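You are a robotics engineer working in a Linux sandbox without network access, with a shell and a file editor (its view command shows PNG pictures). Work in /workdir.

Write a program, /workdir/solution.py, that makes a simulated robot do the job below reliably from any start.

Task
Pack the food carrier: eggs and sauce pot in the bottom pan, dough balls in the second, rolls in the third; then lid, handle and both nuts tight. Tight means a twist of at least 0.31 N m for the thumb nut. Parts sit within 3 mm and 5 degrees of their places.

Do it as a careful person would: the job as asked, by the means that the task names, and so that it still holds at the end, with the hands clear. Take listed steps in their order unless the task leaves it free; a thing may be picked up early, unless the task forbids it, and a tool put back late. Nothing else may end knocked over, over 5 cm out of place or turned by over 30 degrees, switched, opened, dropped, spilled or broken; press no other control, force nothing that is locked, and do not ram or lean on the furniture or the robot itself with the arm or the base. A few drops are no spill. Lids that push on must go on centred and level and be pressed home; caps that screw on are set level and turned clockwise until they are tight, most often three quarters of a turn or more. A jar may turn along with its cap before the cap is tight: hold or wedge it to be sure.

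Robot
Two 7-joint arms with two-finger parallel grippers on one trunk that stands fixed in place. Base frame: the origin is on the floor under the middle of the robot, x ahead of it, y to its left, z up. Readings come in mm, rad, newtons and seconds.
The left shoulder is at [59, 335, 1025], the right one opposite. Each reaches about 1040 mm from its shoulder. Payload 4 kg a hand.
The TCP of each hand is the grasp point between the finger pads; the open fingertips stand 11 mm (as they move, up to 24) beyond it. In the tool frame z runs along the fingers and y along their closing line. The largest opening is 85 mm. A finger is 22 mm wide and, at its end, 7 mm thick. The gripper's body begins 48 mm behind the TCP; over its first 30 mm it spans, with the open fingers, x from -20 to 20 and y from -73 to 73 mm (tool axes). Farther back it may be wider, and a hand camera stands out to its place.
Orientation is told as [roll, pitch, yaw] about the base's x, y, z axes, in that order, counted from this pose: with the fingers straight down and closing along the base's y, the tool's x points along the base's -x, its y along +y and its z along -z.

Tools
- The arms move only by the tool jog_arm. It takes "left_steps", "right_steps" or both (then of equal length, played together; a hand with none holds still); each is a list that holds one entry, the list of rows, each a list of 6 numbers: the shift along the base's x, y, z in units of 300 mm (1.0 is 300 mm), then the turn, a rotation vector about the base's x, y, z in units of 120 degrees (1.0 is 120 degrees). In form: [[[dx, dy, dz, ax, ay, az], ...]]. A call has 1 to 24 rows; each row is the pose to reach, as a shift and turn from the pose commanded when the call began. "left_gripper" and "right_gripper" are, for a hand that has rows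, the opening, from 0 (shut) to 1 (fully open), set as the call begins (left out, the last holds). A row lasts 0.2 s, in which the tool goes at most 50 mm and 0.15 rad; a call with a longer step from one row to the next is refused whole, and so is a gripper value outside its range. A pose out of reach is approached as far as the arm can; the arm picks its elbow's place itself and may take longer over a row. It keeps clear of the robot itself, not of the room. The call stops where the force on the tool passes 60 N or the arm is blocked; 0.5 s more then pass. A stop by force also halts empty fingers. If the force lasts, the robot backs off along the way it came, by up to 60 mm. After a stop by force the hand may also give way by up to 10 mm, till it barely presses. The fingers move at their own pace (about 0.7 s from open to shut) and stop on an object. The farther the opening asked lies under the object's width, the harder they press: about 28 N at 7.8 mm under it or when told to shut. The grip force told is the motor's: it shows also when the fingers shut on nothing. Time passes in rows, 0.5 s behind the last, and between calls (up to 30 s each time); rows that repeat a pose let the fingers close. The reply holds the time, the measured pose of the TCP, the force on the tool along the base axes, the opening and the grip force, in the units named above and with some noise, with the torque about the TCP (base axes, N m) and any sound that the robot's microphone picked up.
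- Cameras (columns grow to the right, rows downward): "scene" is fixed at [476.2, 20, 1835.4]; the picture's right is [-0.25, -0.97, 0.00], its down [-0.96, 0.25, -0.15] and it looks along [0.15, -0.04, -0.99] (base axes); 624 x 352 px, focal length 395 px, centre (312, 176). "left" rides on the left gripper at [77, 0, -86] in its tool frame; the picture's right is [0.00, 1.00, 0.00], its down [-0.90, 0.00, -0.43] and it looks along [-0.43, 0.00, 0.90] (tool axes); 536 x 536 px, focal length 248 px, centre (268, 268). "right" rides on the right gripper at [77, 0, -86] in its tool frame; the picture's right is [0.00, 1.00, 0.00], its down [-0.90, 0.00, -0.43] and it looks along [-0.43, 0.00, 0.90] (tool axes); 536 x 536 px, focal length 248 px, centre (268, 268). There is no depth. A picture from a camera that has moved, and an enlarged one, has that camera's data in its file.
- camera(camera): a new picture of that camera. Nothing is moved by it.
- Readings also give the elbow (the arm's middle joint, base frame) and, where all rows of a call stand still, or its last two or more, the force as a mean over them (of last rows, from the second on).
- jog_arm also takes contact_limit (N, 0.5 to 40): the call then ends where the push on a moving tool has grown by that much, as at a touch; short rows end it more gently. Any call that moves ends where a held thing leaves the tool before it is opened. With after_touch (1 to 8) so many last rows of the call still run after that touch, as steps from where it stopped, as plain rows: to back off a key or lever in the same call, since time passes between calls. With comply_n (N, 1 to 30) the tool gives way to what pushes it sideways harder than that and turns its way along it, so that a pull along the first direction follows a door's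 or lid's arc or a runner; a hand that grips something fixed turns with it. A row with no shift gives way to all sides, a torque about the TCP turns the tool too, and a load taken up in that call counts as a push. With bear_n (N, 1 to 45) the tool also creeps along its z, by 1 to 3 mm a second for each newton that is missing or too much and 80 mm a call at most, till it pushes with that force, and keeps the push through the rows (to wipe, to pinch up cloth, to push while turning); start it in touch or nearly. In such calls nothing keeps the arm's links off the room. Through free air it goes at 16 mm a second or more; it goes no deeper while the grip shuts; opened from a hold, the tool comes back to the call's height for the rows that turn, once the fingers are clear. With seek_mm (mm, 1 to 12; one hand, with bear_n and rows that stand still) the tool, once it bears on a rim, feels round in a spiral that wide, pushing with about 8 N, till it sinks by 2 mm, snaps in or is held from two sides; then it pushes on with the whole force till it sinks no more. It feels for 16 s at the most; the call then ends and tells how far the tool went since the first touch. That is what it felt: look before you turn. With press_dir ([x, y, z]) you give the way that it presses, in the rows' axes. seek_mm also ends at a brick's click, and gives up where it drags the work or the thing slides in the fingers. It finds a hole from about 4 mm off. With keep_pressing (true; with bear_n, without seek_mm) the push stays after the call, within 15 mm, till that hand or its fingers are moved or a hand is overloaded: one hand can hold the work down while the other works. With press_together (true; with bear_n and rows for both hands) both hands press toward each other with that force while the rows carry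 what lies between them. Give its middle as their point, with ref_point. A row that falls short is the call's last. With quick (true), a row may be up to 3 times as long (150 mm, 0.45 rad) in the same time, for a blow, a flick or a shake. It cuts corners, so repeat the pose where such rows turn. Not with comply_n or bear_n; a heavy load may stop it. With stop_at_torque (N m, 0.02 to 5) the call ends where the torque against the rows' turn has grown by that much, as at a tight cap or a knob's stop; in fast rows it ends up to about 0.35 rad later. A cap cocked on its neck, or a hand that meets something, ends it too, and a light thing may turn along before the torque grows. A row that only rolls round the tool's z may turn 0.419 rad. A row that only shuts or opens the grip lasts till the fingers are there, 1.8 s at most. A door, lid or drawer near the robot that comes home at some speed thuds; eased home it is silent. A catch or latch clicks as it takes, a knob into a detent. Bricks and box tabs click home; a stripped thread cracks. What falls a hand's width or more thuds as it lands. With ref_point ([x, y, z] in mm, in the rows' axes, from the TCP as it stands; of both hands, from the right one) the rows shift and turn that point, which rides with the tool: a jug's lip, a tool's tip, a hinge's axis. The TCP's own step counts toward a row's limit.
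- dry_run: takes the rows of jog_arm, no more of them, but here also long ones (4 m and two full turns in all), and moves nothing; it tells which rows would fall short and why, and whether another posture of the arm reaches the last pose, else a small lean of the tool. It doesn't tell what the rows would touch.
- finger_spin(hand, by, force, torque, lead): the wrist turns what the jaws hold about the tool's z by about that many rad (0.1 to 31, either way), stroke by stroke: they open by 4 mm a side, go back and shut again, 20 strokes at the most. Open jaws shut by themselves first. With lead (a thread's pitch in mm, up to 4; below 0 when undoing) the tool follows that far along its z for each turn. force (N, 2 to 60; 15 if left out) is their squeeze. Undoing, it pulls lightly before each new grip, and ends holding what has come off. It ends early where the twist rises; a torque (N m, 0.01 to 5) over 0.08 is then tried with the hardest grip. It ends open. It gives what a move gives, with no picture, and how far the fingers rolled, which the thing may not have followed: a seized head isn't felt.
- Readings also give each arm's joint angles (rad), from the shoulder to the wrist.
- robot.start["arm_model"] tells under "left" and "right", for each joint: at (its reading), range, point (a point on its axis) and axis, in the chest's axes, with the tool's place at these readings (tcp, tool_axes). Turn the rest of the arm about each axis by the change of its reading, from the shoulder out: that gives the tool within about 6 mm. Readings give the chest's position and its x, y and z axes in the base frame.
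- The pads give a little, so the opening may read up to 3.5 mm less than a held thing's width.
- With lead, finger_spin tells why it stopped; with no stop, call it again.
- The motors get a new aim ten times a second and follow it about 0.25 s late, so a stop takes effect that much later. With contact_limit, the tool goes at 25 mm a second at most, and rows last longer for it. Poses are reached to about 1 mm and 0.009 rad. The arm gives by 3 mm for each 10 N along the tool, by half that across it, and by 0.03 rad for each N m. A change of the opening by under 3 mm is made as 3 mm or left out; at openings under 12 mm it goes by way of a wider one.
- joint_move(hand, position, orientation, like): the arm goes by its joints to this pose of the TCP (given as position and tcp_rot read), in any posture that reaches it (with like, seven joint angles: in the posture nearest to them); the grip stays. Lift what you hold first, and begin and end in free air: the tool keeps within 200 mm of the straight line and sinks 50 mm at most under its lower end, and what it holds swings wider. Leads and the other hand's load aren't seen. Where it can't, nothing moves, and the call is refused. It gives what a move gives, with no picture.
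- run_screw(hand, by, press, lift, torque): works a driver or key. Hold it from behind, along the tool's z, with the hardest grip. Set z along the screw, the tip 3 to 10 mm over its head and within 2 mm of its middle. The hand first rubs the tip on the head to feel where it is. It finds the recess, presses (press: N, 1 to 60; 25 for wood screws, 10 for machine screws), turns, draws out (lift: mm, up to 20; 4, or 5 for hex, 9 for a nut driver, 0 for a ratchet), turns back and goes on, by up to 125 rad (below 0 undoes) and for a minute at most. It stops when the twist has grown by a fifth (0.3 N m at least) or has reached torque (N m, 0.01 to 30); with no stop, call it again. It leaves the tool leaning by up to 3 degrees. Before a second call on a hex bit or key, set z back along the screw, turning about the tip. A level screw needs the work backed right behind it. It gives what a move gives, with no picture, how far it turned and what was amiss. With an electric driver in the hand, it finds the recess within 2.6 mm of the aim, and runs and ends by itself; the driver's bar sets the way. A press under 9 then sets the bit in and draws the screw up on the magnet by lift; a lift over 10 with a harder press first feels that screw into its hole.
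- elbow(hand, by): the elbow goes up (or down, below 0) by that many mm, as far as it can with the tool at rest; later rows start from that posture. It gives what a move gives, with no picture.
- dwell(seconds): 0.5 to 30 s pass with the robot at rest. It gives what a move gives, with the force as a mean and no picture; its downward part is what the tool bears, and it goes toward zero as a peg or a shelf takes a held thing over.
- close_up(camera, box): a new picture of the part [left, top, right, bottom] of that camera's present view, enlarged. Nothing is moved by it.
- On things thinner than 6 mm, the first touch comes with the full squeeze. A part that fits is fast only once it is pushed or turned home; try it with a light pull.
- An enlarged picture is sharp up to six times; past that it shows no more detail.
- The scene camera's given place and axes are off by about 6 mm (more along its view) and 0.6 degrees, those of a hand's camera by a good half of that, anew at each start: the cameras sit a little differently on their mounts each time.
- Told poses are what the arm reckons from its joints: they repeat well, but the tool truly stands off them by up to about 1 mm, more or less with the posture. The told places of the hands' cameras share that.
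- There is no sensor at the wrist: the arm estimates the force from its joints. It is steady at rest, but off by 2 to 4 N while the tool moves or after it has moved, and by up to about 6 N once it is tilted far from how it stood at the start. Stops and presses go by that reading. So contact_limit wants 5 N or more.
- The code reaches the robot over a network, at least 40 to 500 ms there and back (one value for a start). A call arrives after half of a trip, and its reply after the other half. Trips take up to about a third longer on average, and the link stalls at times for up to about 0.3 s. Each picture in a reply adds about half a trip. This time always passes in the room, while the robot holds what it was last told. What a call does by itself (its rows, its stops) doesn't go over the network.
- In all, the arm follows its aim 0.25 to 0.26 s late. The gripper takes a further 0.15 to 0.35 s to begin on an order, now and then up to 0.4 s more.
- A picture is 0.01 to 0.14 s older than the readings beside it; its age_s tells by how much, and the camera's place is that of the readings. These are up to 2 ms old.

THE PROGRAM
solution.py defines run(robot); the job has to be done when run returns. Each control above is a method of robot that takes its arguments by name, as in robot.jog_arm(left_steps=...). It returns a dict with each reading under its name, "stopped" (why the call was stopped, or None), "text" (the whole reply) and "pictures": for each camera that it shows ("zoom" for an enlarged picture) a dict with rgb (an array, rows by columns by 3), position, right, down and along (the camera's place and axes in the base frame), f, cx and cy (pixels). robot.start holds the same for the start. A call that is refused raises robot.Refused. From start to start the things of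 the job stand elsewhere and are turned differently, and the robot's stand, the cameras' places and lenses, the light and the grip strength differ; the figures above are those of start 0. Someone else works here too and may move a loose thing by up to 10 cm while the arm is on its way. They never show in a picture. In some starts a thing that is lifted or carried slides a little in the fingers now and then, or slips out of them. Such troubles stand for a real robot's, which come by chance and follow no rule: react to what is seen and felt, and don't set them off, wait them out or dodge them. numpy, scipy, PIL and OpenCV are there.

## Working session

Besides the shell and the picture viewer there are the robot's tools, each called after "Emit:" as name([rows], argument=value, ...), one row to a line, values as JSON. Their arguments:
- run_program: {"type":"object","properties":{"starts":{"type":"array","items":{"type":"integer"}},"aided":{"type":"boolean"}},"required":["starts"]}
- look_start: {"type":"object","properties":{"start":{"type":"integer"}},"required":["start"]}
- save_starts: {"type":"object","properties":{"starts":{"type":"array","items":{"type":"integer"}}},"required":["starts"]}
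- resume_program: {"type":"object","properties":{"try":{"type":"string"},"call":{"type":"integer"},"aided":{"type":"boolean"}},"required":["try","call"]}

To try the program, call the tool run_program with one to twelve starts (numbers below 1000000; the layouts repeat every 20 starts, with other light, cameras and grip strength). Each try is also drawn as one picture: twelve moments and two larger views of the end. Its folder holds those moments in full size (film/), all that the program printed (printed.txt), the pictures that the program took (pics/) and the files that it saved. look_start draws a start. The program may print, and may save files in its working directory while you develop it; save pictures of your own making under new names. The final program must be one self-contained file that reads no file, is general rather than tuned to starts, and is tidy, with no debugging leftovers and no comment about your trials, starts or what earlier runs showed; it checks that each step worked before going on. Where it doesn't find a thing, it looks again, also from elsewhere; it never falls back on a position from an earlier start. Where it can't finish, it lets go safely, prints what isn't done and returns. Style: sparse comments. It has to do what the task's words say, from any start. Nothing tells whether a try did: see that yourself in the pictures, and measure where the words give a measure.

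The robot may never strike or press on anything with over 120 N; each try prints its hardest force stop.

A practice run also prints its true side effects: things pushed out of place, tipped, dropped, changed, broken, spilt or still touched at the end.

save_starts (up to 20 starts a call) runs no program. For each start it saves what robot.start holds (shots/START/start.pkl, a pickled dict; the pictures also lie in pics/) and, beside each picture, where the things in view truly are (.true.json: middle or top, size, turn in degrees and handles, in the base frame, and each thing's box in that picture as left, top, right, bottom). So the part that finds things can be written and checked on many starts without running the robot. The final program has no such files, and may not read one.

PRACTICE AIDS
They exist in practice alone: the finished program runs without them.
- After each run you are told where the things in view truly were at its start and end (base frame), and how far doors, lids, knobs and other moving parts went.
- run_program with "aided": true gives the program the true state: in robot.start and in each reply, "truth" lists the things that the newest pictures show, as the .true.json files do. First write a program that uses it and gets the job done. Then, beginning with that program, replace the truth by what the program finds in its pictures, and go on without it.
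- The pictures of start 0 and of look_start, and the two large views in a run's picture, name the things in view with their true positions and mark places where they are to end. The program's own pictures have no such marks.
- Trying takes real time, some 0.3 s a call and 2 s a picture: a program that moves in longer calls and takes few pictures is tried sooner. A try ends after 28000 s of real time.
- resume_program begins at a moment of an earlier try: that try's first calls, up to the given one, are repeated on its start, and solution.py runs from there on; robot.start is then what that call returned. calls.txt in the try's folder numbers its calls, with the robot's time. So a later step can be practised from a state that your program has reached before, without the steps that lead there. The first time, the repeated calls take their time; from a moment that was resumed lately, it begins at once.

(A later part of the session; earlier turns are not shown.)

```bash
cd /workdir; ls dev dev/src; cat dev/build.sh; wc -l dev/src/*.py; cat dev/src/p5_hand.py
```

```text
dev:
ba.py
base.py
base2.py
build.sh
calib.py
data.py
ed.py
gripmodel.py
kin.py
lint.py
mock.py
mont.py
off.py
par.sh
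res.py
solution_023.py
src
src_018
src_023
src_025
src_029
t_cam.py
t_carrier.py
t_find.py
t_held.py
t_holds.py
t_packed.py
t_plan.py
t_refit.py
t_refit2.py
t_rods.py
tr.py
x_soft.py
x_soft2.py
x_soft3.py
x_soft4.py
x_soft5.py
x_soft6.py
x_twist.py

dev/src:
d_log.py
p1_geometry.py
p2_parts.py
p3_camera.py
p4_vision.py
p5_hand.py
p6_job.py
t4_truth.py
#!/bin/bash
# usage: build.sh truth|dev|final
cd /workdir/dev/src
case $1 in
truth) cat p1_*.py p2_*.py p3_*.py t4_truth.py p5_*.py p6_*.py d_log.py;;
dev) cat p1_*.py p2_*.py p3_*.py p4_*.py p5_*.py p6_*.py d_log.py;;
final) cat p1_*.py p2_*.py p3_*.py p4_*.py p5_*.py p6_*.py;;
esac > /workdir/solution.py
python3 -m py_compile /workdir/solution.py && wc -l /workdir/solution.py
   90 dev/src/d_log.py
  101 dev/src/p1_geometry.py
  124 dev/src/p2_parts.py
  141 dev/src/p3_camera.py
  412 dev/src/p4_vision.py
  184 dev/src/p5_hand.py
  660 dev/src/p6_job.py
   92 dev/src/t4_truth.py
 1804 total
# ---------------------------------------------------------------- the hands

WRIST = 309.5
SPAN = 724.0
ARM_POSTURE = [-0.2, 0.8, -0.6, 1.3, 0.5, 1.2, -0.4]
LOOKING_DOWN = 25.5
# Openings to reach round a thing, to hold it and to let it go.
GAPS = {'egg': (62, 36, 47), 'pot': (62, 36, 47), 'ball': (64, 39.5, 47), 'roll': (85, 60, 72),
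        'pan': (24, 0, 24), 'lid': (45, 0, 45), 'handle': (30, 0, 30), 'nut': (44, 0, 38)}


class Hand:
    def __init__(self, robot, side):
        self.robot, self.side = robot, side
        start = robot.start
        self.shoulder = np.add(start['chest position'], start['arm_model'][side]['point'][1])
        self.station = pose((540, 0.8 * self.shoulder[1], 1010), aim(180, LOOKING_DOWN))
        self.mount = camera_mount(start['pictures'][side])
        self.load, self.grip, self.asked = None, None, 85.0
        self.offsets, self.tint = [], np.zeros(2)
        self.read(start)
        self.tool_pose(start['pictures'][side])

    def read(self, reply):
        get = lambda name: reply[f'{self.side}_{name}']
        self.pose = pose(get('position'), Rotation.from_euler('xyz', get('tcp_rot')).as_matrix() @ DOWN)
        self.gap, self.squeeze = get('finger_gap'), get('grip_force')
        self.force, self.moment = np.array(get('ft_force'), float), np.array(get('moment'), float)
        return reply['stopped']

    @property
    def place(self):
        return self.pose[:3, 3]

    @property
    def held(self):
        """The pose of the load."""
        return self.pose @ inv(self.grip)

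    def tool_pose(self, picture):
        """The tool's pose at a picture, less the steady offset of the camera's told place."""
        T = pose(picture['position'], np.array([picture[k] for k in ('right', 'down', 'along')]).T) @ inv(CAMERA)
        self.offsets.append(T[:3, 3] - self.place)
        return shifted(T, -np.median(self.offsets, 0))

    def look(self, at=None, zoom=1):
        if at is None:
            picture = self.robot.camera(camera=self.side)['pictures'][self.side]
        else:
            local = carried(inv(self.pose @ self.mount), [at])[0]
            half = MIDDLE / zoom
            u, v = np.clip(MIDDLE + FOCAL * local[:2] / local[2], half, 2 * MIDDLE - half)
            box = [float(x) for x in (u - half, v - half, u + half, v + half)]
            picture = self.robot.close_up(camera=self.side, box=box)['pictures']['zoom']
        return View(picture, self.tool_pose(picture), self.mount, self.gap, self.tint)

    def see_load(self):
        """Measures how the load sits in the fingers."""
        kind, held = self.load.kind, self.held
        if kind == 'nut':
            seen = fit_nut(self.look(held[:3, 3] + NUT_HEIGHT * UP, 3), held, (3, 3, 1, 2, 2, 10))
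            seen = seen @ upright((0, 0, 0), heading((inv(seen) @ held)[:, 0]))
        elif kind == 'lid':
            seen = fit_held([self.look()], kind, held, self.pose)
        else:
            holes = carried(held, [(x, 0, HOLE_TOP[kind]) for x in (-ROD, ROD)])
            far = holes[carried(inv(self.pose), holes)[:, 0].argmax()]
            seen = fit_held([self.look(far, 3), self.look()], kind, held, self.pose)
        self.grip = inv(seen) @ self.pose

    def spare_reach(self, T):
        wrist = T[..., :3, 3] - WRIST * T[..., :3, 2]
        return np.where(T[..., 1, 1] < 0.1, SPAN - norm(wrist - self.shoulder, axis=-1), -SPAN)

    def reaches(self, T):
        return self.spare_reach(T) > 0

    def bearing(self, place):
        """The heading from a place to this arm's shoulder."""
        return heading(self.shoulder - place) % 360

    def points(self, gap=None):
        """Points on the hand and what it holds, in the tool frame."""
        points = hand_points(self.gap if gap is None else gap)
        return np.vstack([points, carried(inv(self.grip), self.load.hull())]) if self.load else points

    def unfold(self):
        """Turns the hand round, so that its camera faces the work."""
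        T = pose(self.station[:3, 3], aim(180, 5))
        self.read(self.robot.joint_move(hand=self.side, position=T[:3, 3].tolist(), like=ARM_POSTURE,
                                        orientation=Rotation.from_matrix(T[:3, :3] @ DOWN).as_euler('xyz').tolist()))

    def jog(self, rows, gap=None, **options):
        scale = np.repeat([300, np.radians(120)], 3)
        options[f'{self.side}_steps'] = [(np.array(rows) / scale).tolist()]
        if gap is not None:
            self.asked = gap
            options[f'{self.side}_gripper'] = float(np.clip(gap / 85, 0, 1))
        return self.read(self.robot.jog_arm(**options))

    def set_gap(self, gap):
        self.jog([np.zeros(6)], gap)

    def pinch(self, gap):
        """Closes on something soft and waits till the fingers are at rest. Returns their force."""
        self.set_gap(gap)
        forces = []
        for _ in range(12):
            before = self.gap
            at_rest = not self.jog(np.zeros((3, 6))) and abs(self.gap - before) < 0.7 and self.squeeze < 6
            forces = forces + [self.squeeze] if at_rest else []
            if len(forces) == 2:
                return np.mean(forces)
        return 0.0

    def take(self, kind):
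        """Closes the fingers, on soft food no further than it needs. Returns whether they hold."""
        wide, shut, _ = GAPS[kind]
        if kind not in SOFT:
            self.set_gap(shut)
            return self.holds()
        for gap in np.arange(shut, shut - 8, -1.2):
            if self.pinch(gap) > 0.5:
                return True
            self.set_gap(wide)
        return False

    def holds(self):
        if self.asked < 20:
            return self.gap > 2
        if self.squeeze < 0.5 and self.load and self.load.kind in SOFT:
            return fills_grip(self.look(), self.load.kind, self.held)
        return self.squeeze >= 0.5

    def follow(self, path, gap=None, step=45.0, rest=0, **options):
        """Moves through the poses. Returns False where a touch ended the move."""
        for _ in range(12):
            todo = divided([self.pose] + list(path), step)
            rows = [difference(self.pose, T) for T in (todo + todo[-1:] * rest)[:24]]
            stop = self.jog(rows, gap, **options)
            gap = None
            if self.load and not self.holds():
                raise Trouble(f'the {self.load.kind} slipped out')
            if stop and 'held thing' not in stop:
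                return False
            if not stop and len(todo) <= 24:
                return True
            nearest = np.argmin([apart(self.pose, T) for T in todo])
            path = todo[min(nearest + 1, len(todo) - 1):]
        return False

    def move(self, *path, **options):
        if not self.follow(path, **options):
            raise Trouble(f'the {self.side} hand met something')

    def settle(self, T, within=0.3):
        """Comes down to a pose from just above, so that the joints' friction acts as on the way on."""
        for _ in range(4):
            self.move(shifted(T, 6 * UP), T, step=3.5, rest=1)
            d = difference(self.pose, T)
            if norm(d[:2]) < within and norm(d[3:]) < within / 60:
                break

    def lower(self, by, limit=6.0, step=5.0):
        """Goes straight down. Returns False where it touched something first."""
        return self.follow([shifted(self.pose, -by * UP)], step=step, contact_limit=limit)

    def rise(self, by, step=20.0):
        self.move(shifted(self.pose, by * UP), step=step)

    def back_off(self, by):
        self.move(self.pose @ pose(-by * UP), step=15)

    def swing(self, axis, angle, sink=0.0, **options):
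        """Turns the hand about an upright axis. Returns the angle that a stop left undone."""
        count = int(np.ceil(abs(angle) / 7.6))
        start, before = shifted(self.pose, -axis), heading(self.pose[:3, 1])
        shares = np.minimum(np.arange(1, count + 2) / count, 1)
        stop = self.jog([difference(start, upright(-sink * k * UP, angle * k) @ start) for k in shares], **options)
        if stop and 'torque' not in stop:
            raise Trouble(f'the {self.side} hand was stopped in its turn')
        return wrap(before + angle - heading(self.pose[:3, 1])) if stop else 0
```

```bash
cd /workdir; cat dev/src/p6_job.py | head -420
```

```text
# ---------------------------------------------------------------- grips

KIT = {'carrier': 1, 'pan': 2, 'lid': 1, 'handle': 1, 'nut': 2, 'egg': 2, 'pot': 1, 'ball': 3, 'roll': 2}
MENU = [('pot', 'egg', 'egg'), ('ball', 'ball', 'ball'), ('roll', 'roll')]

# Turns that leave a thing the same to the fingers.
SYMMETRY = {'egg': 180, 'pot': 15, 'ball': 15, 'roll': 180, 'pan': 180, 'lid': 15, 'handle': 180, 'nut': 30}
# The hand's heading to the food's length, width, height of the pinch, its place on the pads, drop.
PINCH = {'egg': (0, 42, 21, (3, 6), 4), 'pot': (0, 42, 29, (3, 7), 1),
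         'ball': (0, 40, 19, (3, 6), 8), 'roll': (90, 62, 17, (1, 6), 10)}
# How far above its seat a part may seem to stand.
PROUD = {'pan': 2.2, 'lid': 2.5, 'handle': 3.2}
STROKE = 75.0
TIGHT = 0.35
SPOTS = np.array([(x, y, 0) for x, y in product(range(-45, 46, 3), repeat=2) if np.hypot(x, y) < 47])
NEAR_MISSES = [(0, 0), *1.4 * way(np.array([0, 180, 60, 240, 120, 300]))[:, :2]]


def girth(kind):
    points = ring(1, 0, 24)
    points /= norm(points, 3 if kind == 'roll' else 2, axis=1)[:, None]
    return np.vstack([points, 0 * UP]) * FOOD[kind] + 20 * UP


def food_grip(kind, pitch):
    """A grip is the tool's pose in the frame of the thing."""
    yaw, width, height, (aside, deep), _ = PINCH[kind]
    axes = aim(yaw, pitch)
    return pose(height * UP + axes @ [aside, 0, deep - fingertip(width)], axes)


def pan_grip(angle, yaw, pitch):
    return pose(69 * way(angle) + 4 * way(yaw) + (PAN_HEIGHT + 4) * UP, aim(yaw, pitch))


def lid_grip(yaw, pitch):
    return pose(22 * UP, aim(yaw, pitch)) @ pose(-15 * UP)


def handle_grip(yaw, pitch, roll):
    return pose(63 * UP, aim(yaw, pitch, roll)) @ pose(-12 * UP)


def nut_grip(yaw):
    return pose(7.5 * UP - 3 * way(yaw), aim(yaw, 30)) @ pose(-fingertip(29) * UP)


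# ---------------------------------------------------------------- the job

class Job:
    def __init__(self, robot):
        self.hands = [Hand(robot, side) for side in ('left', 'right')]
        self.things = []
        self.todo = ['eggs and sauce pot', 'second pan', 'dough balls', 'third pan', 'rolls', 'lid', 'handle', 'nuts']

    # ------------------------------------------------------------ what is where

    def all(self, kind, packed=None):
        return [t for t in self.things if t.kind == kind and packed in (None, t.packed)]

    @property
    def carrier(self):
        return self.all('carrier')[0]

    @property
    def tier(self):
        return len(self.all('pan', packed=True))

    @property
    def stage(self):
        return sum(len(self.all(kind, packed=True)) for kind in ('pan', 'lid', 'handle'))

    @property
    def level(self):
        return self.carrier.place[2]

    def on_carrier(self, x=0.0, y=0.0, z=0.0, yaw=0.0):
        return self.carrier.pose @ upright((x, y, z), yaw)

    def carrier_is_at(self, T):
        """Takes a new pose of the carrier, and with it of all that is packed."""
        change = T @ inv(self.carrier.pose)
        for thing in self.things:
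            thing.pose = change @ thing.pose if thing.packed else at_height(thing.pose, T[2, 3])

    def see_carrier(self, view, afresh=False):
        self.carrier_is_at(find_carrier(view, self.carrier, self.stage, afresh))

    def note(self, *views):
        """Brings the loose things up to date with pictures."""
        for thing in self.things:
            plain = [v for v in views if not (thing.packed or thing.lost) and in_plain_view(v, thing, self.things)]
            if plain:
                T = refit(thing, min(plain, key=lambda v: norm(v.place - thing.place)))
                thing.pose, thing.lost = (thing.pose, True) if T is None else (T, False)
        for new in find_things(views, self.missing(), self.level, [t for t in self.things if not t.lost]):
            lost = [t for t in self.all(new.kind) if t.lost]
            if lost:
                thing = min(lost, key=lambda t: norm(t.place - new.place))
                thing.pose, thing.lost = new.pose, False
            elif new.kind in self.missing():
                self.things.append(new)

    def missing(self):
        return [kind for kind in KIT if sum(not t.lost for t in self.all(kind)) < KIT[kind]]

    def note_carrier(self, views):
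        """Finds the carrier for the first time, and by it the board's height and colour."""
        T = spot_carrier(views, 0, range(660, 780, 15))
        if T is not None:
            self.things.append(Thing('carrier', T))
            self.carrier.packed = True
            for hand, view in zip(self.hands, views):
                hand.tint = view.tint = board_tint(view, self.carrier)

    def survey(self):
        """Looks over the table, from further places while a part is missing."""
        for x, y in ((0, 0), (40, -130), (90, 60), (-70, 0), (20, 130)):
            for hand in self.hands:
                self.travel(hand, shifted(hand.station, (x, y * np.sign(hand.shoulder[1]), 0)), 85)
            views = [hand.look() for hand in self.hands]
            if not self.things:
                self.note_carrier(views)
            if self.things:
                self.note(*views)
            if not self.missing():
                break
        if not self.things:
            raise Trouble('the carrier is not to be seen')

    def nearest_hand(self, place):
        return min(self.hands, key=lambda hand: norm(hand.shoulder - place))

    # ------------------------------------------------------------ getting about

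    def room(self, hand, poses, gap=None, but=None):
        """How far the hand and its load stay from everything else at these poses."""
        others = [t for t in self.things if t is not hand.load and t is not but]
        return clearance(carried(np.asarray(poses), hand.points(gap)), others)

    def travel(self, hand, goal, gap=None):
        """Goes up, across and down by the shortest clear way."""
        if apart(hand.pose, goal) < 8:
            return hand.move(goal, gap=gap, rest=1)
        widest = max(hand.gap, gap or 0)
        front = np.zeros(3)
        if self.all('carrier'):
            front = self.carrier.pose[:3, 1] * -150 * np.sign(self.carrier.pose[0, 1])
        routes = []
        for z in np.arange(min(hand.place[2], goal[2, 3]), 1110, 25):
            a, b = (at_height(T, max(z, T[2, 3])) for T in (hand.pose, goal))
            for via in ([], [shifted(a, front)], [shifted(b, front)], [shifted(a, front), shifted(b, front)]):
                route = [hand.pose, a, *via, b, goal]
                routes.append((sum(norm(p[:3, 3] - q[:3, 3]) for p, q in zip(route, route[1:])), route))
        best, chosen = min(1.0, self.room(hand, [hand.pose], widest)[0] - 0.5), None
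        for _, route in sorted(routes, key=lambda r: r[0]):
            poses = np.array(route[1:2] + divided(route[1:-1], 12))
            spare = hand.spare_reach(poses[norm(poses[:, :3, 3] - hand.place, axis=1) > 20]).min(initial=0)
            room = min(self.room(hand, poses, widest).min(), spare + 19) if spare > -19 else best
            if room > best:
                best, chosen = room, route
            if room > 12:
                break
        if chosen is None:
            raise Trouble(f'no clear way for the {hand.side} hand')
        if hand.load:
            chosen = self.kept_low(hand, chosen)
        hand.move(*chosen[1:], gap=gap, step=30 if hand.load else 45, rest=1)

    def kept_low(self, hand, route):
        """The route, with the load just above the loose things till it has to rise."""
        _, first, second, *rest = route
        poses = np.array([first] + divided([first, second], 12))
        tops = [t.place[2] + t.height for t in self.things if not t.packed and t is not hand.load
                and norm(poses[:, :2, 3] - t.place[:2], axis=1).min() < 250]
        lowest = carried(first, hand.points())[:, 2].min()
        drop = np.clip(lowest - max(tops, default=0) - 13, 0, first[2, 3] - hand.place[2])
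        clear = np.cumprod([(self.room(hand, shifted(poses, -k * drop * UP)) > (25 if k < 1 else 12))
                            for k in (0.2, 0.4, 0.6, 0.8, 1)], 1).all(0)
        if drop < 20 or clear.sum() < 4:
            return route
        last = poses[clear.sum() - 2]
        return [hand.pose, shifted(first, -drop * UP), shifted(last, -drop * UP), last, second, *rest]

    def view_from_above(self, hand, place, height, back=30):
        """Brings the camera about that high over a place."""
        options = []
        for up, more, turn in product((0, 30, 60, 100, 150), range(0, 200, 20), (0, -20, 20)):
            yaw = np.clip(hand.bearing(place), 130, 230) + turn
            camera = place + (height + up) * UP + (back + more) * way(yaw)
            axes = aim(yaw, LOOKING_DOWN)
            options.append((up + more + abs(turn), pose(camera - axes @ CAMERA[:3, 3], axes)))
        for _, T in sorted(options, key=lambda o: o[0]):
            if hand.spare_reach(T) > 3 and self.room(hand, [T])[0] > 13:
                return self.travel(hand, T)
        raise Trouble('no place to look from')

    def make_way(self, hand):
        for other in self.hands:
            if other is not hand and norm(other.place - other.station[:3, 3]) > 10:
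                self.travel(other, other.station)

    # ------------------------------------------------------------ picking up

    def choose_grip(self, hand, thing, plans):
        """The first plan (goal, grip) that also suits the thing where it lies."""
        gap = GAPS[thing.kind][0]
        options = []
        for rank, (goal, grip) in enumerate(plans):
            poses = np.array([thing.pose @ upright((0, 0, 0), turn) @ grip
                              for turn in range(0, 360, SYMMETRY[thing.kind])])
            poses = poses[hand.reaches(poses) & hand.reaches(shifted(poses, 60 * UP))]
            if len(poses):
                off = abs(wrap(heading(poses[:, :3, 1].T) - 90 - hand.bearing(thing.place)))
                room = self.room(hand, poses, gap, but=thing)
                options += zip(np.minimum(room, 7) - 0.01 * off - 0.15 * rank, room, poses, repeat(goal), repeat(grip))
        options = [o for o in options if o[1] > 0]
        if not options:
            raise Trouble(f'no way to take the {thing.kind}')
        return max(options, key=lambda o: o[0])[2:]

    def pick(self, hand, thing, plans):
        """Takes the thing, looking at it again on the way down. Returns the goal that goes with the grip."""
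        wide = GAPS[thing.kind][0]
        for _ in range(6):
            if thing.lost:
                self.view_from_above(hand, thing.place, 330)
                self.note(hand.look())
            if thing.lost:
                raise Trouble(f'the {thing.kind} is gone')
            T = self.choose_grip(hand, thing, plans)[0]
            lowest = carried(T, hand_points(wide))[:, 2].min()
            self.travel(hand, shifted(T, max(self.level + 85 - lowest, 45) * UP), wide)
            was = thing.place
            self.note(hand.look())
            if thing.lost or norm(thing.place - was) > 12:
                continue
            T, goal, grip = self.choose_grip(hand, thing, plans)
            self.travel(hand, shifted(T, (thing.place[2] + thing.height + 8 - lowest) * UP))
            again = refit(thing, hand.look())
            if again is None:
                thing.lost = True
                continue
            T = again @ inv(thing.pose) @ T
            thing.pose = again
            hand.move(at_height(T, hand.place[2]))
            if hand.lower(hand.place[2] - T[2, 3], limit=5):
                if hand.take(thing.kind):
                    hand.load, hand.grip = thing, grip
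                    hand.rise(30, step=10)
                    return goal
                hand.set_gap(wide)
            hand.rise(60)
        raise Trouble(f'could not take the {thing.kind}')

    def let_go(self, hand, packed=True):
        thing, hand.load = hand.load, None
        thing.pose, thing.packed = hand.held, packed
        hand.set_gap(GAPS[thing.kind][2])
        return thing

    def next_loose(self, kind):
        if not any(not t.lost for t in self.all(kind, packed=False)):
            self.survey()
        loose = [t for t in self.all(kind, packed=False) if not t.lost]
        if not loose:
            raise Trouble(f'no {kind} to be seen')
        return min(loose, key=lambda t: norm(t.place - self.carrier.place))

    # ------------------------------------------------------------ food

    def look_into_pan(self, hand):
        """Finds the carrier again, and the food in its top pan."""
        floor, found = floor_height(self.tier), []
        for viewer in sorted(self.hands, key=lambda other: other is not hand):
            self.make_way(viewer)
            self.view_from_above(viewer, self.on_carrier(z=floor)[:3, 3], 230)
            self.see_carrier(viewer.look())
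            view = viewer.look(self.on_carrier(z=floor + 30)[:3, 3], 2)
            found = max(find_packed_food(view, self.on_carrier(z=floor), MENU[self.tier]), found, key=len)
            if len(found) >= len(self.packed_food()):
                break
        self.make_way(hand)
        for kind in set(MENU[self.tier]):
            here = [f for f in found if f.kind == kind]
            for thing in sorted(self.all(kind), key=lambda t: (not t.packed, not t.lost)):
                if here:
                    thing.pose, thing.packed, thing.lost = here.pop().pose, True, False
                elif thing.packed:
                    thing.packed, thing.lost = False, True

    def room_in_pan(self, points, but=None):
        """How far each set of points stays from the top pan's wall and from what is packed."""
        floor = self.on_carrier(z=floor_height(self.tier))[:3, 3]
        packed = [t for t in self.things if t.packed and t is not but and t.place[2] + t.height > floor[2] + 10]
        to_wall = np.where(points[..., 2] < self.level + rim_height(self.tier),
                           68 - norm((points - floor)[..., :2], axis=-1), 99)
        return np.minimum(to_wall.min(-1), clearance(points, packed))

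    def packed_food(self):
        return [t for t in self.things if t.packed and t.kind in MENU[self.tier]]

    def food_plans(self, hand, kind, least):
        """Places in the top pan with room for the food and the fingers, the best first."""
        turn, *_, drop = PINCH[kind]
        count = len(self.packed_food())
        middle = self.on_carrier(z=floor_height(self.tier))[:3, 3]
        above = (self.level + rim_height(self.tier) + 8 - middle[2] - drop) * UP
        bearing = hand.bearing(middle)
        wish = way(bearing + (0, -107, 93)[count] * np.sign(bearing - 180))
        enough = 3 if count < len(MENU[self.tier]) - 1 else 20
        points = hand_points(GAPS[kind][2])
        points = points[points[:, 2] > -180]
        plans = []
        for yaw in bearing + np.arange(-50, 51, 10):
            goals = shifted(np.tile(upright(middle + drop * UP, yaw - turn), (len(SPOTS), 1, 1)), SPOTS)
            for_food = self.room_in_pan(carried(goals, girth(kind) - drop * UP))
            for pitch in (18, 22, 26, 30):
                grip = food_grip(kind, pitch)
                ok = (for_food > least) & hand.reaches(shifted(goals @ grip, above))
                if ok.any():
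                    room = np.minimum(self.room_in_pan(carried(goals[ok] @ grip, points)), for_food[ok])
                    score = np.minimum(room, enough) + 0.1 * SPOTS[ok] @ wish - 0.01 * pitch - 99 * (room < least)
                    plans.append((score.max(), goals[ok][score.argmax()], grip))
        plans = sorted([p for p in plans if p[0] > -50], key=lambda p: -p[0])
        return [p[1:] for p in plans if p[0] > plans[0][0] - 2.5][:10]

    def pushes(self, hand, food):
        """Ways to push food aside with the shut fingers: the room won, where they begin and end."""
        points = hand_points(0)
        points = points[points[:, 2] > -100]
        spots = (SPOTS + self.on_carrier(z=floor_height(self.tier) + 20)[:3, 3])[:, None]
        room = self.room_in_pan(spots, but=food)
        for angle in range(0, 360, 15):
            steps = np.arange(0, 80, 2.0)[:, None] * way(angle)
            free = self.room_in_pan(carried(food.pose, girth(food.kind)) + steps[:, None], but=food)
            far = steps[max(np.argmax(free < min(free[0], 5) - 0.5) - 1, 0)]
            won = np.minimum(room, food.distance(spots - far)[:, 0]).max()
            for turn, pitch in product((0, -15, 15, -30, 30), (24, 28, 32, 36)) if norm(far) > 6 else ():
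                T = pose(food.place + 19 * UP, aim(hand.bearing(food.place) + turn, pitch)) @ pose(-fingertip(0) * UP)
                touch = steps[np.argmax(food.distance(carried(T, points) - steps[:, None]).min(1) > 0)]
                path = np.array([shifted(T, s - touch) for s in line(-5 * way(angle), far, 8)])
                if (self.room_in_pan(carried(path, points), but=food).min() > 2
                        and hand.reaches(shifted(path, 50 * UP)).all()):
                    askew = abs(wrap(angle - hand.bearing(food.place) - turn, 180))
                    yield won - 0.02 * (abs(turn) + pitch + askew), path[0], path[-1]

    def make_room(self, hand):
        options = [push for food in self.packed_food() for push in self.pushes(hand, food)]
        if not options:
            return
        _, start, end = max(options, key=lambda o: o[0])
        self.travel(hand, shifted(start, 50 * UP), 0)
        if hand.lower(50, limit=5):
            hand.follow([end], step=3, contact_limit=5)
        hand.rise(start[2, 3] + 50 - hand.place[2], step=10)
        hand.set_gap(60)
        self.look_into_pan(hand)

    def pack(self, kind, count):
        if any(t.lost for t in self.all(kind)):
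            self.look_into_pan(self.nearest_hand(self.carrier.place))
        if len(self.all(kind, packed=True)) >= count:
            return
        food = self.next_loose(kind)
        hand = self.nearest_hand(food.place)
        self.make_way(hand)
        for least in (2.5, 2, 0, -2):
            plans = self.food_plans(hand, kind, least)
            if plans:
                break
            self.make_room(hand)
        else:
            raise Trouble(f'no room for the {kind}')
        goal = inv(self.carrier.pose) @ self.pick(hand, food, plans)
        above = at_height(goal, rim_height(self.tier) + 14)
        self.travel(hand, self.carrier.pose @ above @ hand.grip)
        self.see_carrier(hand.look().without(carried(hand.held, food.hull())))
        self.travel(hand, self.carrier.pose @ above @ hand.grip)
        hand.lower(above[2, 3] - goal[2, 3], limit=5)
        if hand.held[2, 3] > self.level + goal[2, 3] + 8:
            hand.rise(self.level + above[2, 3] - hand.held[2, 3], step=10)
            raise Trouble(f'the {kind} did not go into the pan')
        self.let_go(hand)
        hand.rise(above[2, 3] - goal[2, 3], step=10)
        self.look_into_pan(hand)
        if len(self.all(kind, packed=True)) < count:
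            raise Trouble(f'the {kind} is not in the pan')

    # ------------------------------------------------------------ pans, lid and handle

    def measure_carrier(self, hand):
        self.make_way(hand)
        for again, (height, back) in enumerate([(140, 20), (170, 60), (120, 90)]):
            self.view_from_above(hand, self.on_carrier(z=ROD_TIP)[:3, 3], height, back)
            self.see_carrier(hand.look(), afresh=again > 1)
            T = find_rods([hand.look(self.on_carrier(x, 0, ROD_TIP)[:3, 3], 4) for x in (-ROD, ROD)], self.carrier)
            if T is not None:
                return self.carrier_is_at(T)
        raise Trouble('the rod tips are not to be seen')

    def usable(self, hand, seat, grips, kind, hover):
        """The plans whose grips the arm reaches from the hover down to the seat."""
        goal, above = self.on_carrier(z=seat), self.on_carrier(z=hover)
        points = hand_points(GAPS[kind][2])
        return [(goal, g) for g in grips if hand.reaches(goal @ g) and hand.reaches(above @ g)
                and clearance(carried(goal @ g, points), [self.carrier]) > 5]

    def line_up(self, hand, target):
        """Brings the load to a pose, measuring how it sits in the fingers."""
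        for _ in range(3):
            hand.see_load()
            hand.settle(target @ hand.grip)
            before = hand.grip
            hand.see_load()
            d = difference(hand.pose @ inv(before), hand.held)
            if norm(d[:2]) < 0.5 and norm(d[3:]) < 0.01:
                break

    def sink_to(self, hand, seat, step):
```

```bash
cd /workdir; sed -n 420,660p dev/src/p6_job.py
```

```text
    def sink_to(self, hand, seat, step):
        """Lowers the load till it bears. Returns whether it then sits on its seat."""
        hand.lower(hand.held[2, 3] - self.level - seat + 4, limit=8, step=step)
        hand.see_load()
        off = difference(self.on_carrier(z=seat), hand.held)
        return off[2] < PROUD[hand.load.kind] and norm(off[3:5]) < np.radians(3)

    def thread_on(self, hand, seat):
        """Slides the load down both rods to its seat."""
        kind = hand.load.kind
        hover = ROD_TIP - HOLE_TOP[kind] + 13
        self.travel(hand, self.on_carrier(z=hover + 8) @ hand.grip)
        for x, y, turn in ((0, 0, 0), (0, 0, 0.8), (0, 0, -0.8), (0, 1.4, 0), (0, -1.4, 0), (1.4, 0, 0), (-1.4, 0, 0)):
            self.line_up(hand, self.on_carrier(x, y, hover, turn))
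            before = hand.grip
            if hand.lower(20, limit=5, step=2):
                hand.see_load()
                if norm(difference(before, hand.grip)[3:]) < 0.03 and self.sink_to(hand, seat, 6):
                    return
            hand.move(self.on_carrier(x, y, hover + 4, turn) @ hand.grip, step=8)
        raise Trouble(f'the {kind} does not go down the rods')

    def leave_seated(self, hand, seat):
        thing = self.let_go(hand)
        thing.pose = self.on_carrier(z=seat)
        hand.rise(35, step=10)

    def check_seat(self, kind, seat):
        hand = min(self.hands, key=lambda hand: norm(hand.place - self.carrier.place))
        self.view_from_above(hand, self.on_carrier(z=seat + self.all(kind)[0].height)[:3, 3], 170)
        view = hand.look()
        self.see_carrier(view)
        if not is_seated(view, kind, self.on_carrier(z=seat)):
            raise Trouble(f'the {kind} is not seen on its seat')

    def stack_pan(self, tier):
        seat = rim_height(tier) - PAN_HEIGHT
        if self.tier < tier:
            pan = self.next_loose('pan')
            hand = self.nearest_hand(pan.place)
            self.measure_carrier(hand)
            bearing = hand.bearing(self.carrier.place) - self.carrier.yaw
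            grips = [pan_grip(bearing + side * off, bearing + side * (off - 90), pitch)
                     for pitch, off, side in product((26, 32), (47, 57, 37, 27, 67), (1, -1))]
            self.pick(hand, pan, self.usable(hand, seat, grips, 'pan', ROD_TIP - EAR_TOP + 20))
            self.thread_on(hand, seat)
            self.leave_seated(hand, seat)
        self.check_seat('pan', seat)

    def put_lid(self):
        if self.all('lid', packed=True):
            return self.check_seat('lid', LID_SEAT)
        lid = self.next_loose('lid')
        hand = self.nearest_hand(lid.place)
        self.measure_carrier(hand)
        bearing = hand.bearing(self.carrier.place) - self.carrier.yaw
        grips = [lid_grip(bearing + turn, pitch) for pitch, turn in product((28, 33), (0, -15, 15))]
        self.pick(hand, lid, self.usable(hand, LID_SEAT, grips, 'lid', LID_SEAT + 30))
        self.travel(hand, self.on_carrier(z=LID_SEAT + 25) @ hand.grip)
        for x, y in NEAR_MISSES:
            self.line_up(hand, self.on_carrier(x, y, LID_SEAT + 11))
            if self.sink_to(hand, LID_SEAT, 2):
                self.leave_seated(hand, LID_SEAT)
                return self.check_seat('lid', LID_SEAT)
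            hand.rise(12, step=6)
        raise Trouble('the lid does not go into the pan')

    def put_handle(self):
        if not self.all('handle', packed=True):
            handle = self.next_loose('handle')
            hand = self.nearest_hand(handle.place)
            self.measure_carrier(hand)
            grips = [handle_grip(yaw, pitch, roll) for pitch, roll, yaw in product((6, 12), (-25, 25), (0, 180))]
            self.pick(hand, handle, self.usable(hand, HANDLE_SEAT, grips, 'handle', ROD_TIP - BAR_TOP + 20))
            self.thread_on(hand, HANDLE_SEAT)
            self.leave_seated(hand, HANDLE_SEAT)
        self.check_seat('handle', HANDLE_SEAT)

    # ------------------------------------------------------------ nuts

    def rod_of(self, hand):
        return ROD * np.sign(self.carrier.pose[1, 0] * hand.shoulder[1])

    def nut_of(self, hand):
        rod = self.on_carrier(self.rod_of(hand))[:3, 3]
        return next((t for t in self.all('nut', packed=True) if norm((t.place - rod)[:2]) < 30), None)

    def start_nut(self, hand):
        """Fetches a nut and sets it on this hand's rod."""
        if self.nut_of(hand):
            return
        self.measure_carrier(hand)
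        tip = self.on_carrier(self.rod_of(hand), 0, ROD_TIP)[:3, 3]
        nut = min([self.next_loose('nut')] + [t for t in self.all('nut', packed=False) if not t.lost],
                  key=lambda t: norm(t.place - hand.shoulder))
        yaw = hand.bearing(tip)
        self.pick(hand, nut, [(upright(tip, yaw), nut_grip(0))])
        self.travel(hand, upright(tip + 20 * UP, yaw) @ hand.grip)
        for x, y in NEAR_MISSES:
            self.line_up(hand, upright(tip + (x, y, 5), yaw))
            hand.lower(5 + NUT_HEIGHT + 3, limit=5, step=2)
            if hand.held[2, 3] < tip[2] - 10:
                self.let_go(hand)
                return hand.back_off(50)
            hand.rise(8, step=4)
        raise Trouble('the nut does not go on its rod')

    def nut_hold(self, hand, nut, lead):
        """The grip on two flats of the nut whose heading is nearest to lead past the shoulder's."""
        yaw = hand.bearing(nut.place) + lead
        return upright(nut.place, yaw + wrap(nut.yaw - yaw, 30)) @ nut_grip(0)

    def see_nut(self, hand, slack=0.0):
        """Measures this hand's nut. Returns how far its flats have turned, within 15 degrees."""
        nut = self.nut_of(hand)
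        seen = fit_nut(hand.look(nut.place + NUT_HEIGHT * UP, 3), nut.pose, (3, 3, 1, 0, 0, 10))
        turned = wrap(heading(seen[:3, 0]) - nut.yaw, 30)
        place = at_height(seen, nut.place[2])[:3, 3]
        nut.pose = upright(place if norm(place - nut.place) > slack else nut.place, nut.yaw + turned)
        return turned

    def reach_for_nut(self, hand, lead):
        nut = self.nut_of(hand)
        self.travel(hand, self.nut_hold(hand, nut, lead) @ pose(-45 * UP), GAPS['nut'][2])
        self.see_nut(hand)
        T = self.nut_hold(hand, nut, lead)
        hand.move(T @ pose(-40 * UP))
        if not hand.follow([T], step=5, contact_limit=6):
            raise Trouble('the fingers landed on the nut')
        self.take_nut(hand, lead)

    def take_nut(self, hand, lead):
        nut = self.nut_of(hand)
        hand.set_gap(GAPS['nut'][2])
        T = self.nut_hold(hand, nut, lead)
        turn = wrap(heading(T[:3, 1]) - heading(hand.pose[:3, 1]))
        start = shifted(hand.pose, -nut.place)
        hand.move(*[upright(nut.place, turn * k / 10) @ start for k in range(1, 10) if abs(turn) > 8], T, rest=1)
        hand.set_gap(0)
        if not 25 < hand.gap < 33:
            raise Trouble('the fingers missed the nut')

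    def stroke(self, hand):
        """Turns the nut on, and ends holding it from this hand's side.
        Returns whether the nut stayed put, and whether the twist rose to that of a tight nut."""
        nut = self.nut_of(hand)
        if hand.side == 'left':
            self.take_nut(hand, STROKE / 2)
        sink = np.clip(nut.place[2] - self.level - NUT_SEAT, 0, PITCH * STROKE / 360)
        undone = hand.swing(nut.place, -STROKE, sink, stop_at_torque=TIGHT)
        if undone:
            hand.swing(nut.place, undone)
        stuck = abs(self.see_nut(hand, slack=2)) < 4
        nut.pose = shifted(nut.pose, -sink * (not stuck) * UP)
        if hand.side == 'right':
            self.take_nut(hand, STROKE / 2)
        return stuck, bool(undone)

    def tighten(self):
        """The hands turn their nuts in turn, so that one of them always holds the carrier still."""
        leads = dict(zip(self.hands, (-STROKE / 2, STROKE / 2)))
        for hand in self.hands:
            self.reach_for_nut(hand, leads[hand])
        stuck, felt = dict.fromkeys(self.hands, 0), dict.fromkeys(self.hands, False)
        for hand in self.hands * 40:
            if stuck[hand] < (2 if felt[hand] else 5):
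                stayed, rose = self.stroke(hand)
                stuck[hand], felt[hand] = (stuck[hand] + 1, felt[hand] or rose) if stayed else (0, False)
        for hand in self.hands:
            hand.set_gap(GAPS['nut'][2])
        for hand in self.hands:
            hand.back_off(50)
        if min(stuck.values()) < 2 or not all(felt.values()):
            raise Trouble('a nut does not come tight')
        if max(self.nut_of(hand).place[2] for hand in self.hands) > self.level + NUT_SEAT + 2.5:
            raise Trouble('a nut binds above its seat')

    # ------------------------------------------------------------ the whole

    def put_down(self, hand):
        """Sets the load back where it was taken."""
        self.travel(hand, shifted(hand.load.pose @ hand.grip, 40 * UP))
        hand.lower(42, limit=5)
        self.let_go(hand, packed=False)
        hand.rise(60)

    def free_hands(self):
        for hand in self.hands:
            hand.set_gap(hand.asked)
            if hand.load and hand.holds():
                self.put_down(hand)
            elif hand.load:
                hand.load.lost, hand.load = True, None
            elif hand.asked < 20:
                hand.set_gap(hand.gap + 10)

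    def attempt(self, step, *args):
        for tries_left in range(3, -1, -1):
            try:
                return step(*args)
            except Trouble as trouble:
                if not tries_left:
                    raise
                print(f'{self.todo[0]}: {trouble}; trying again')
            self.free_hands()
            self.survey()

    def work(self):
        for hand in self.hands:
            hand.unfold()
        self.survey()
        self.attempt(self.measure_carrier, self.nearest_hand(self.next_loose('pot').place))
        for tier, foods in enumerate(MENU):
            if tier:
                self.attempt(self.stack_pan, tier)
                self.todo.pop(0)
            for i, kind in enumerate(foods):
                self.attempt(self.pack, kind, foods[:i + 1].count(kind))
            self.todo.pop(0)
        for step in (self.put_lid, self.put_handle):
            self.attempt(step)
            self.todo.pop(0)
        for hand in self.hands:
            self.attempt(self.start_nut, hand)
        self.attempt(self.tighten)
        self.todo.pop(0)

    def withdraw(self):
        self.free_hands()
        for hand in self.hands:
            self.travel(hand, hand.station, 85)


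def run(robot):
    job = Job(robot)
    for part in (job.work, job.withdraw):
        try:
            part()
        except (Trouble, robot.Refused) as trouble:
            print(f'Stopped: {trouble}')
    print('Not done: ' + ', '.join(job.todo) if job.todo else 'The carrier is packed.')
```

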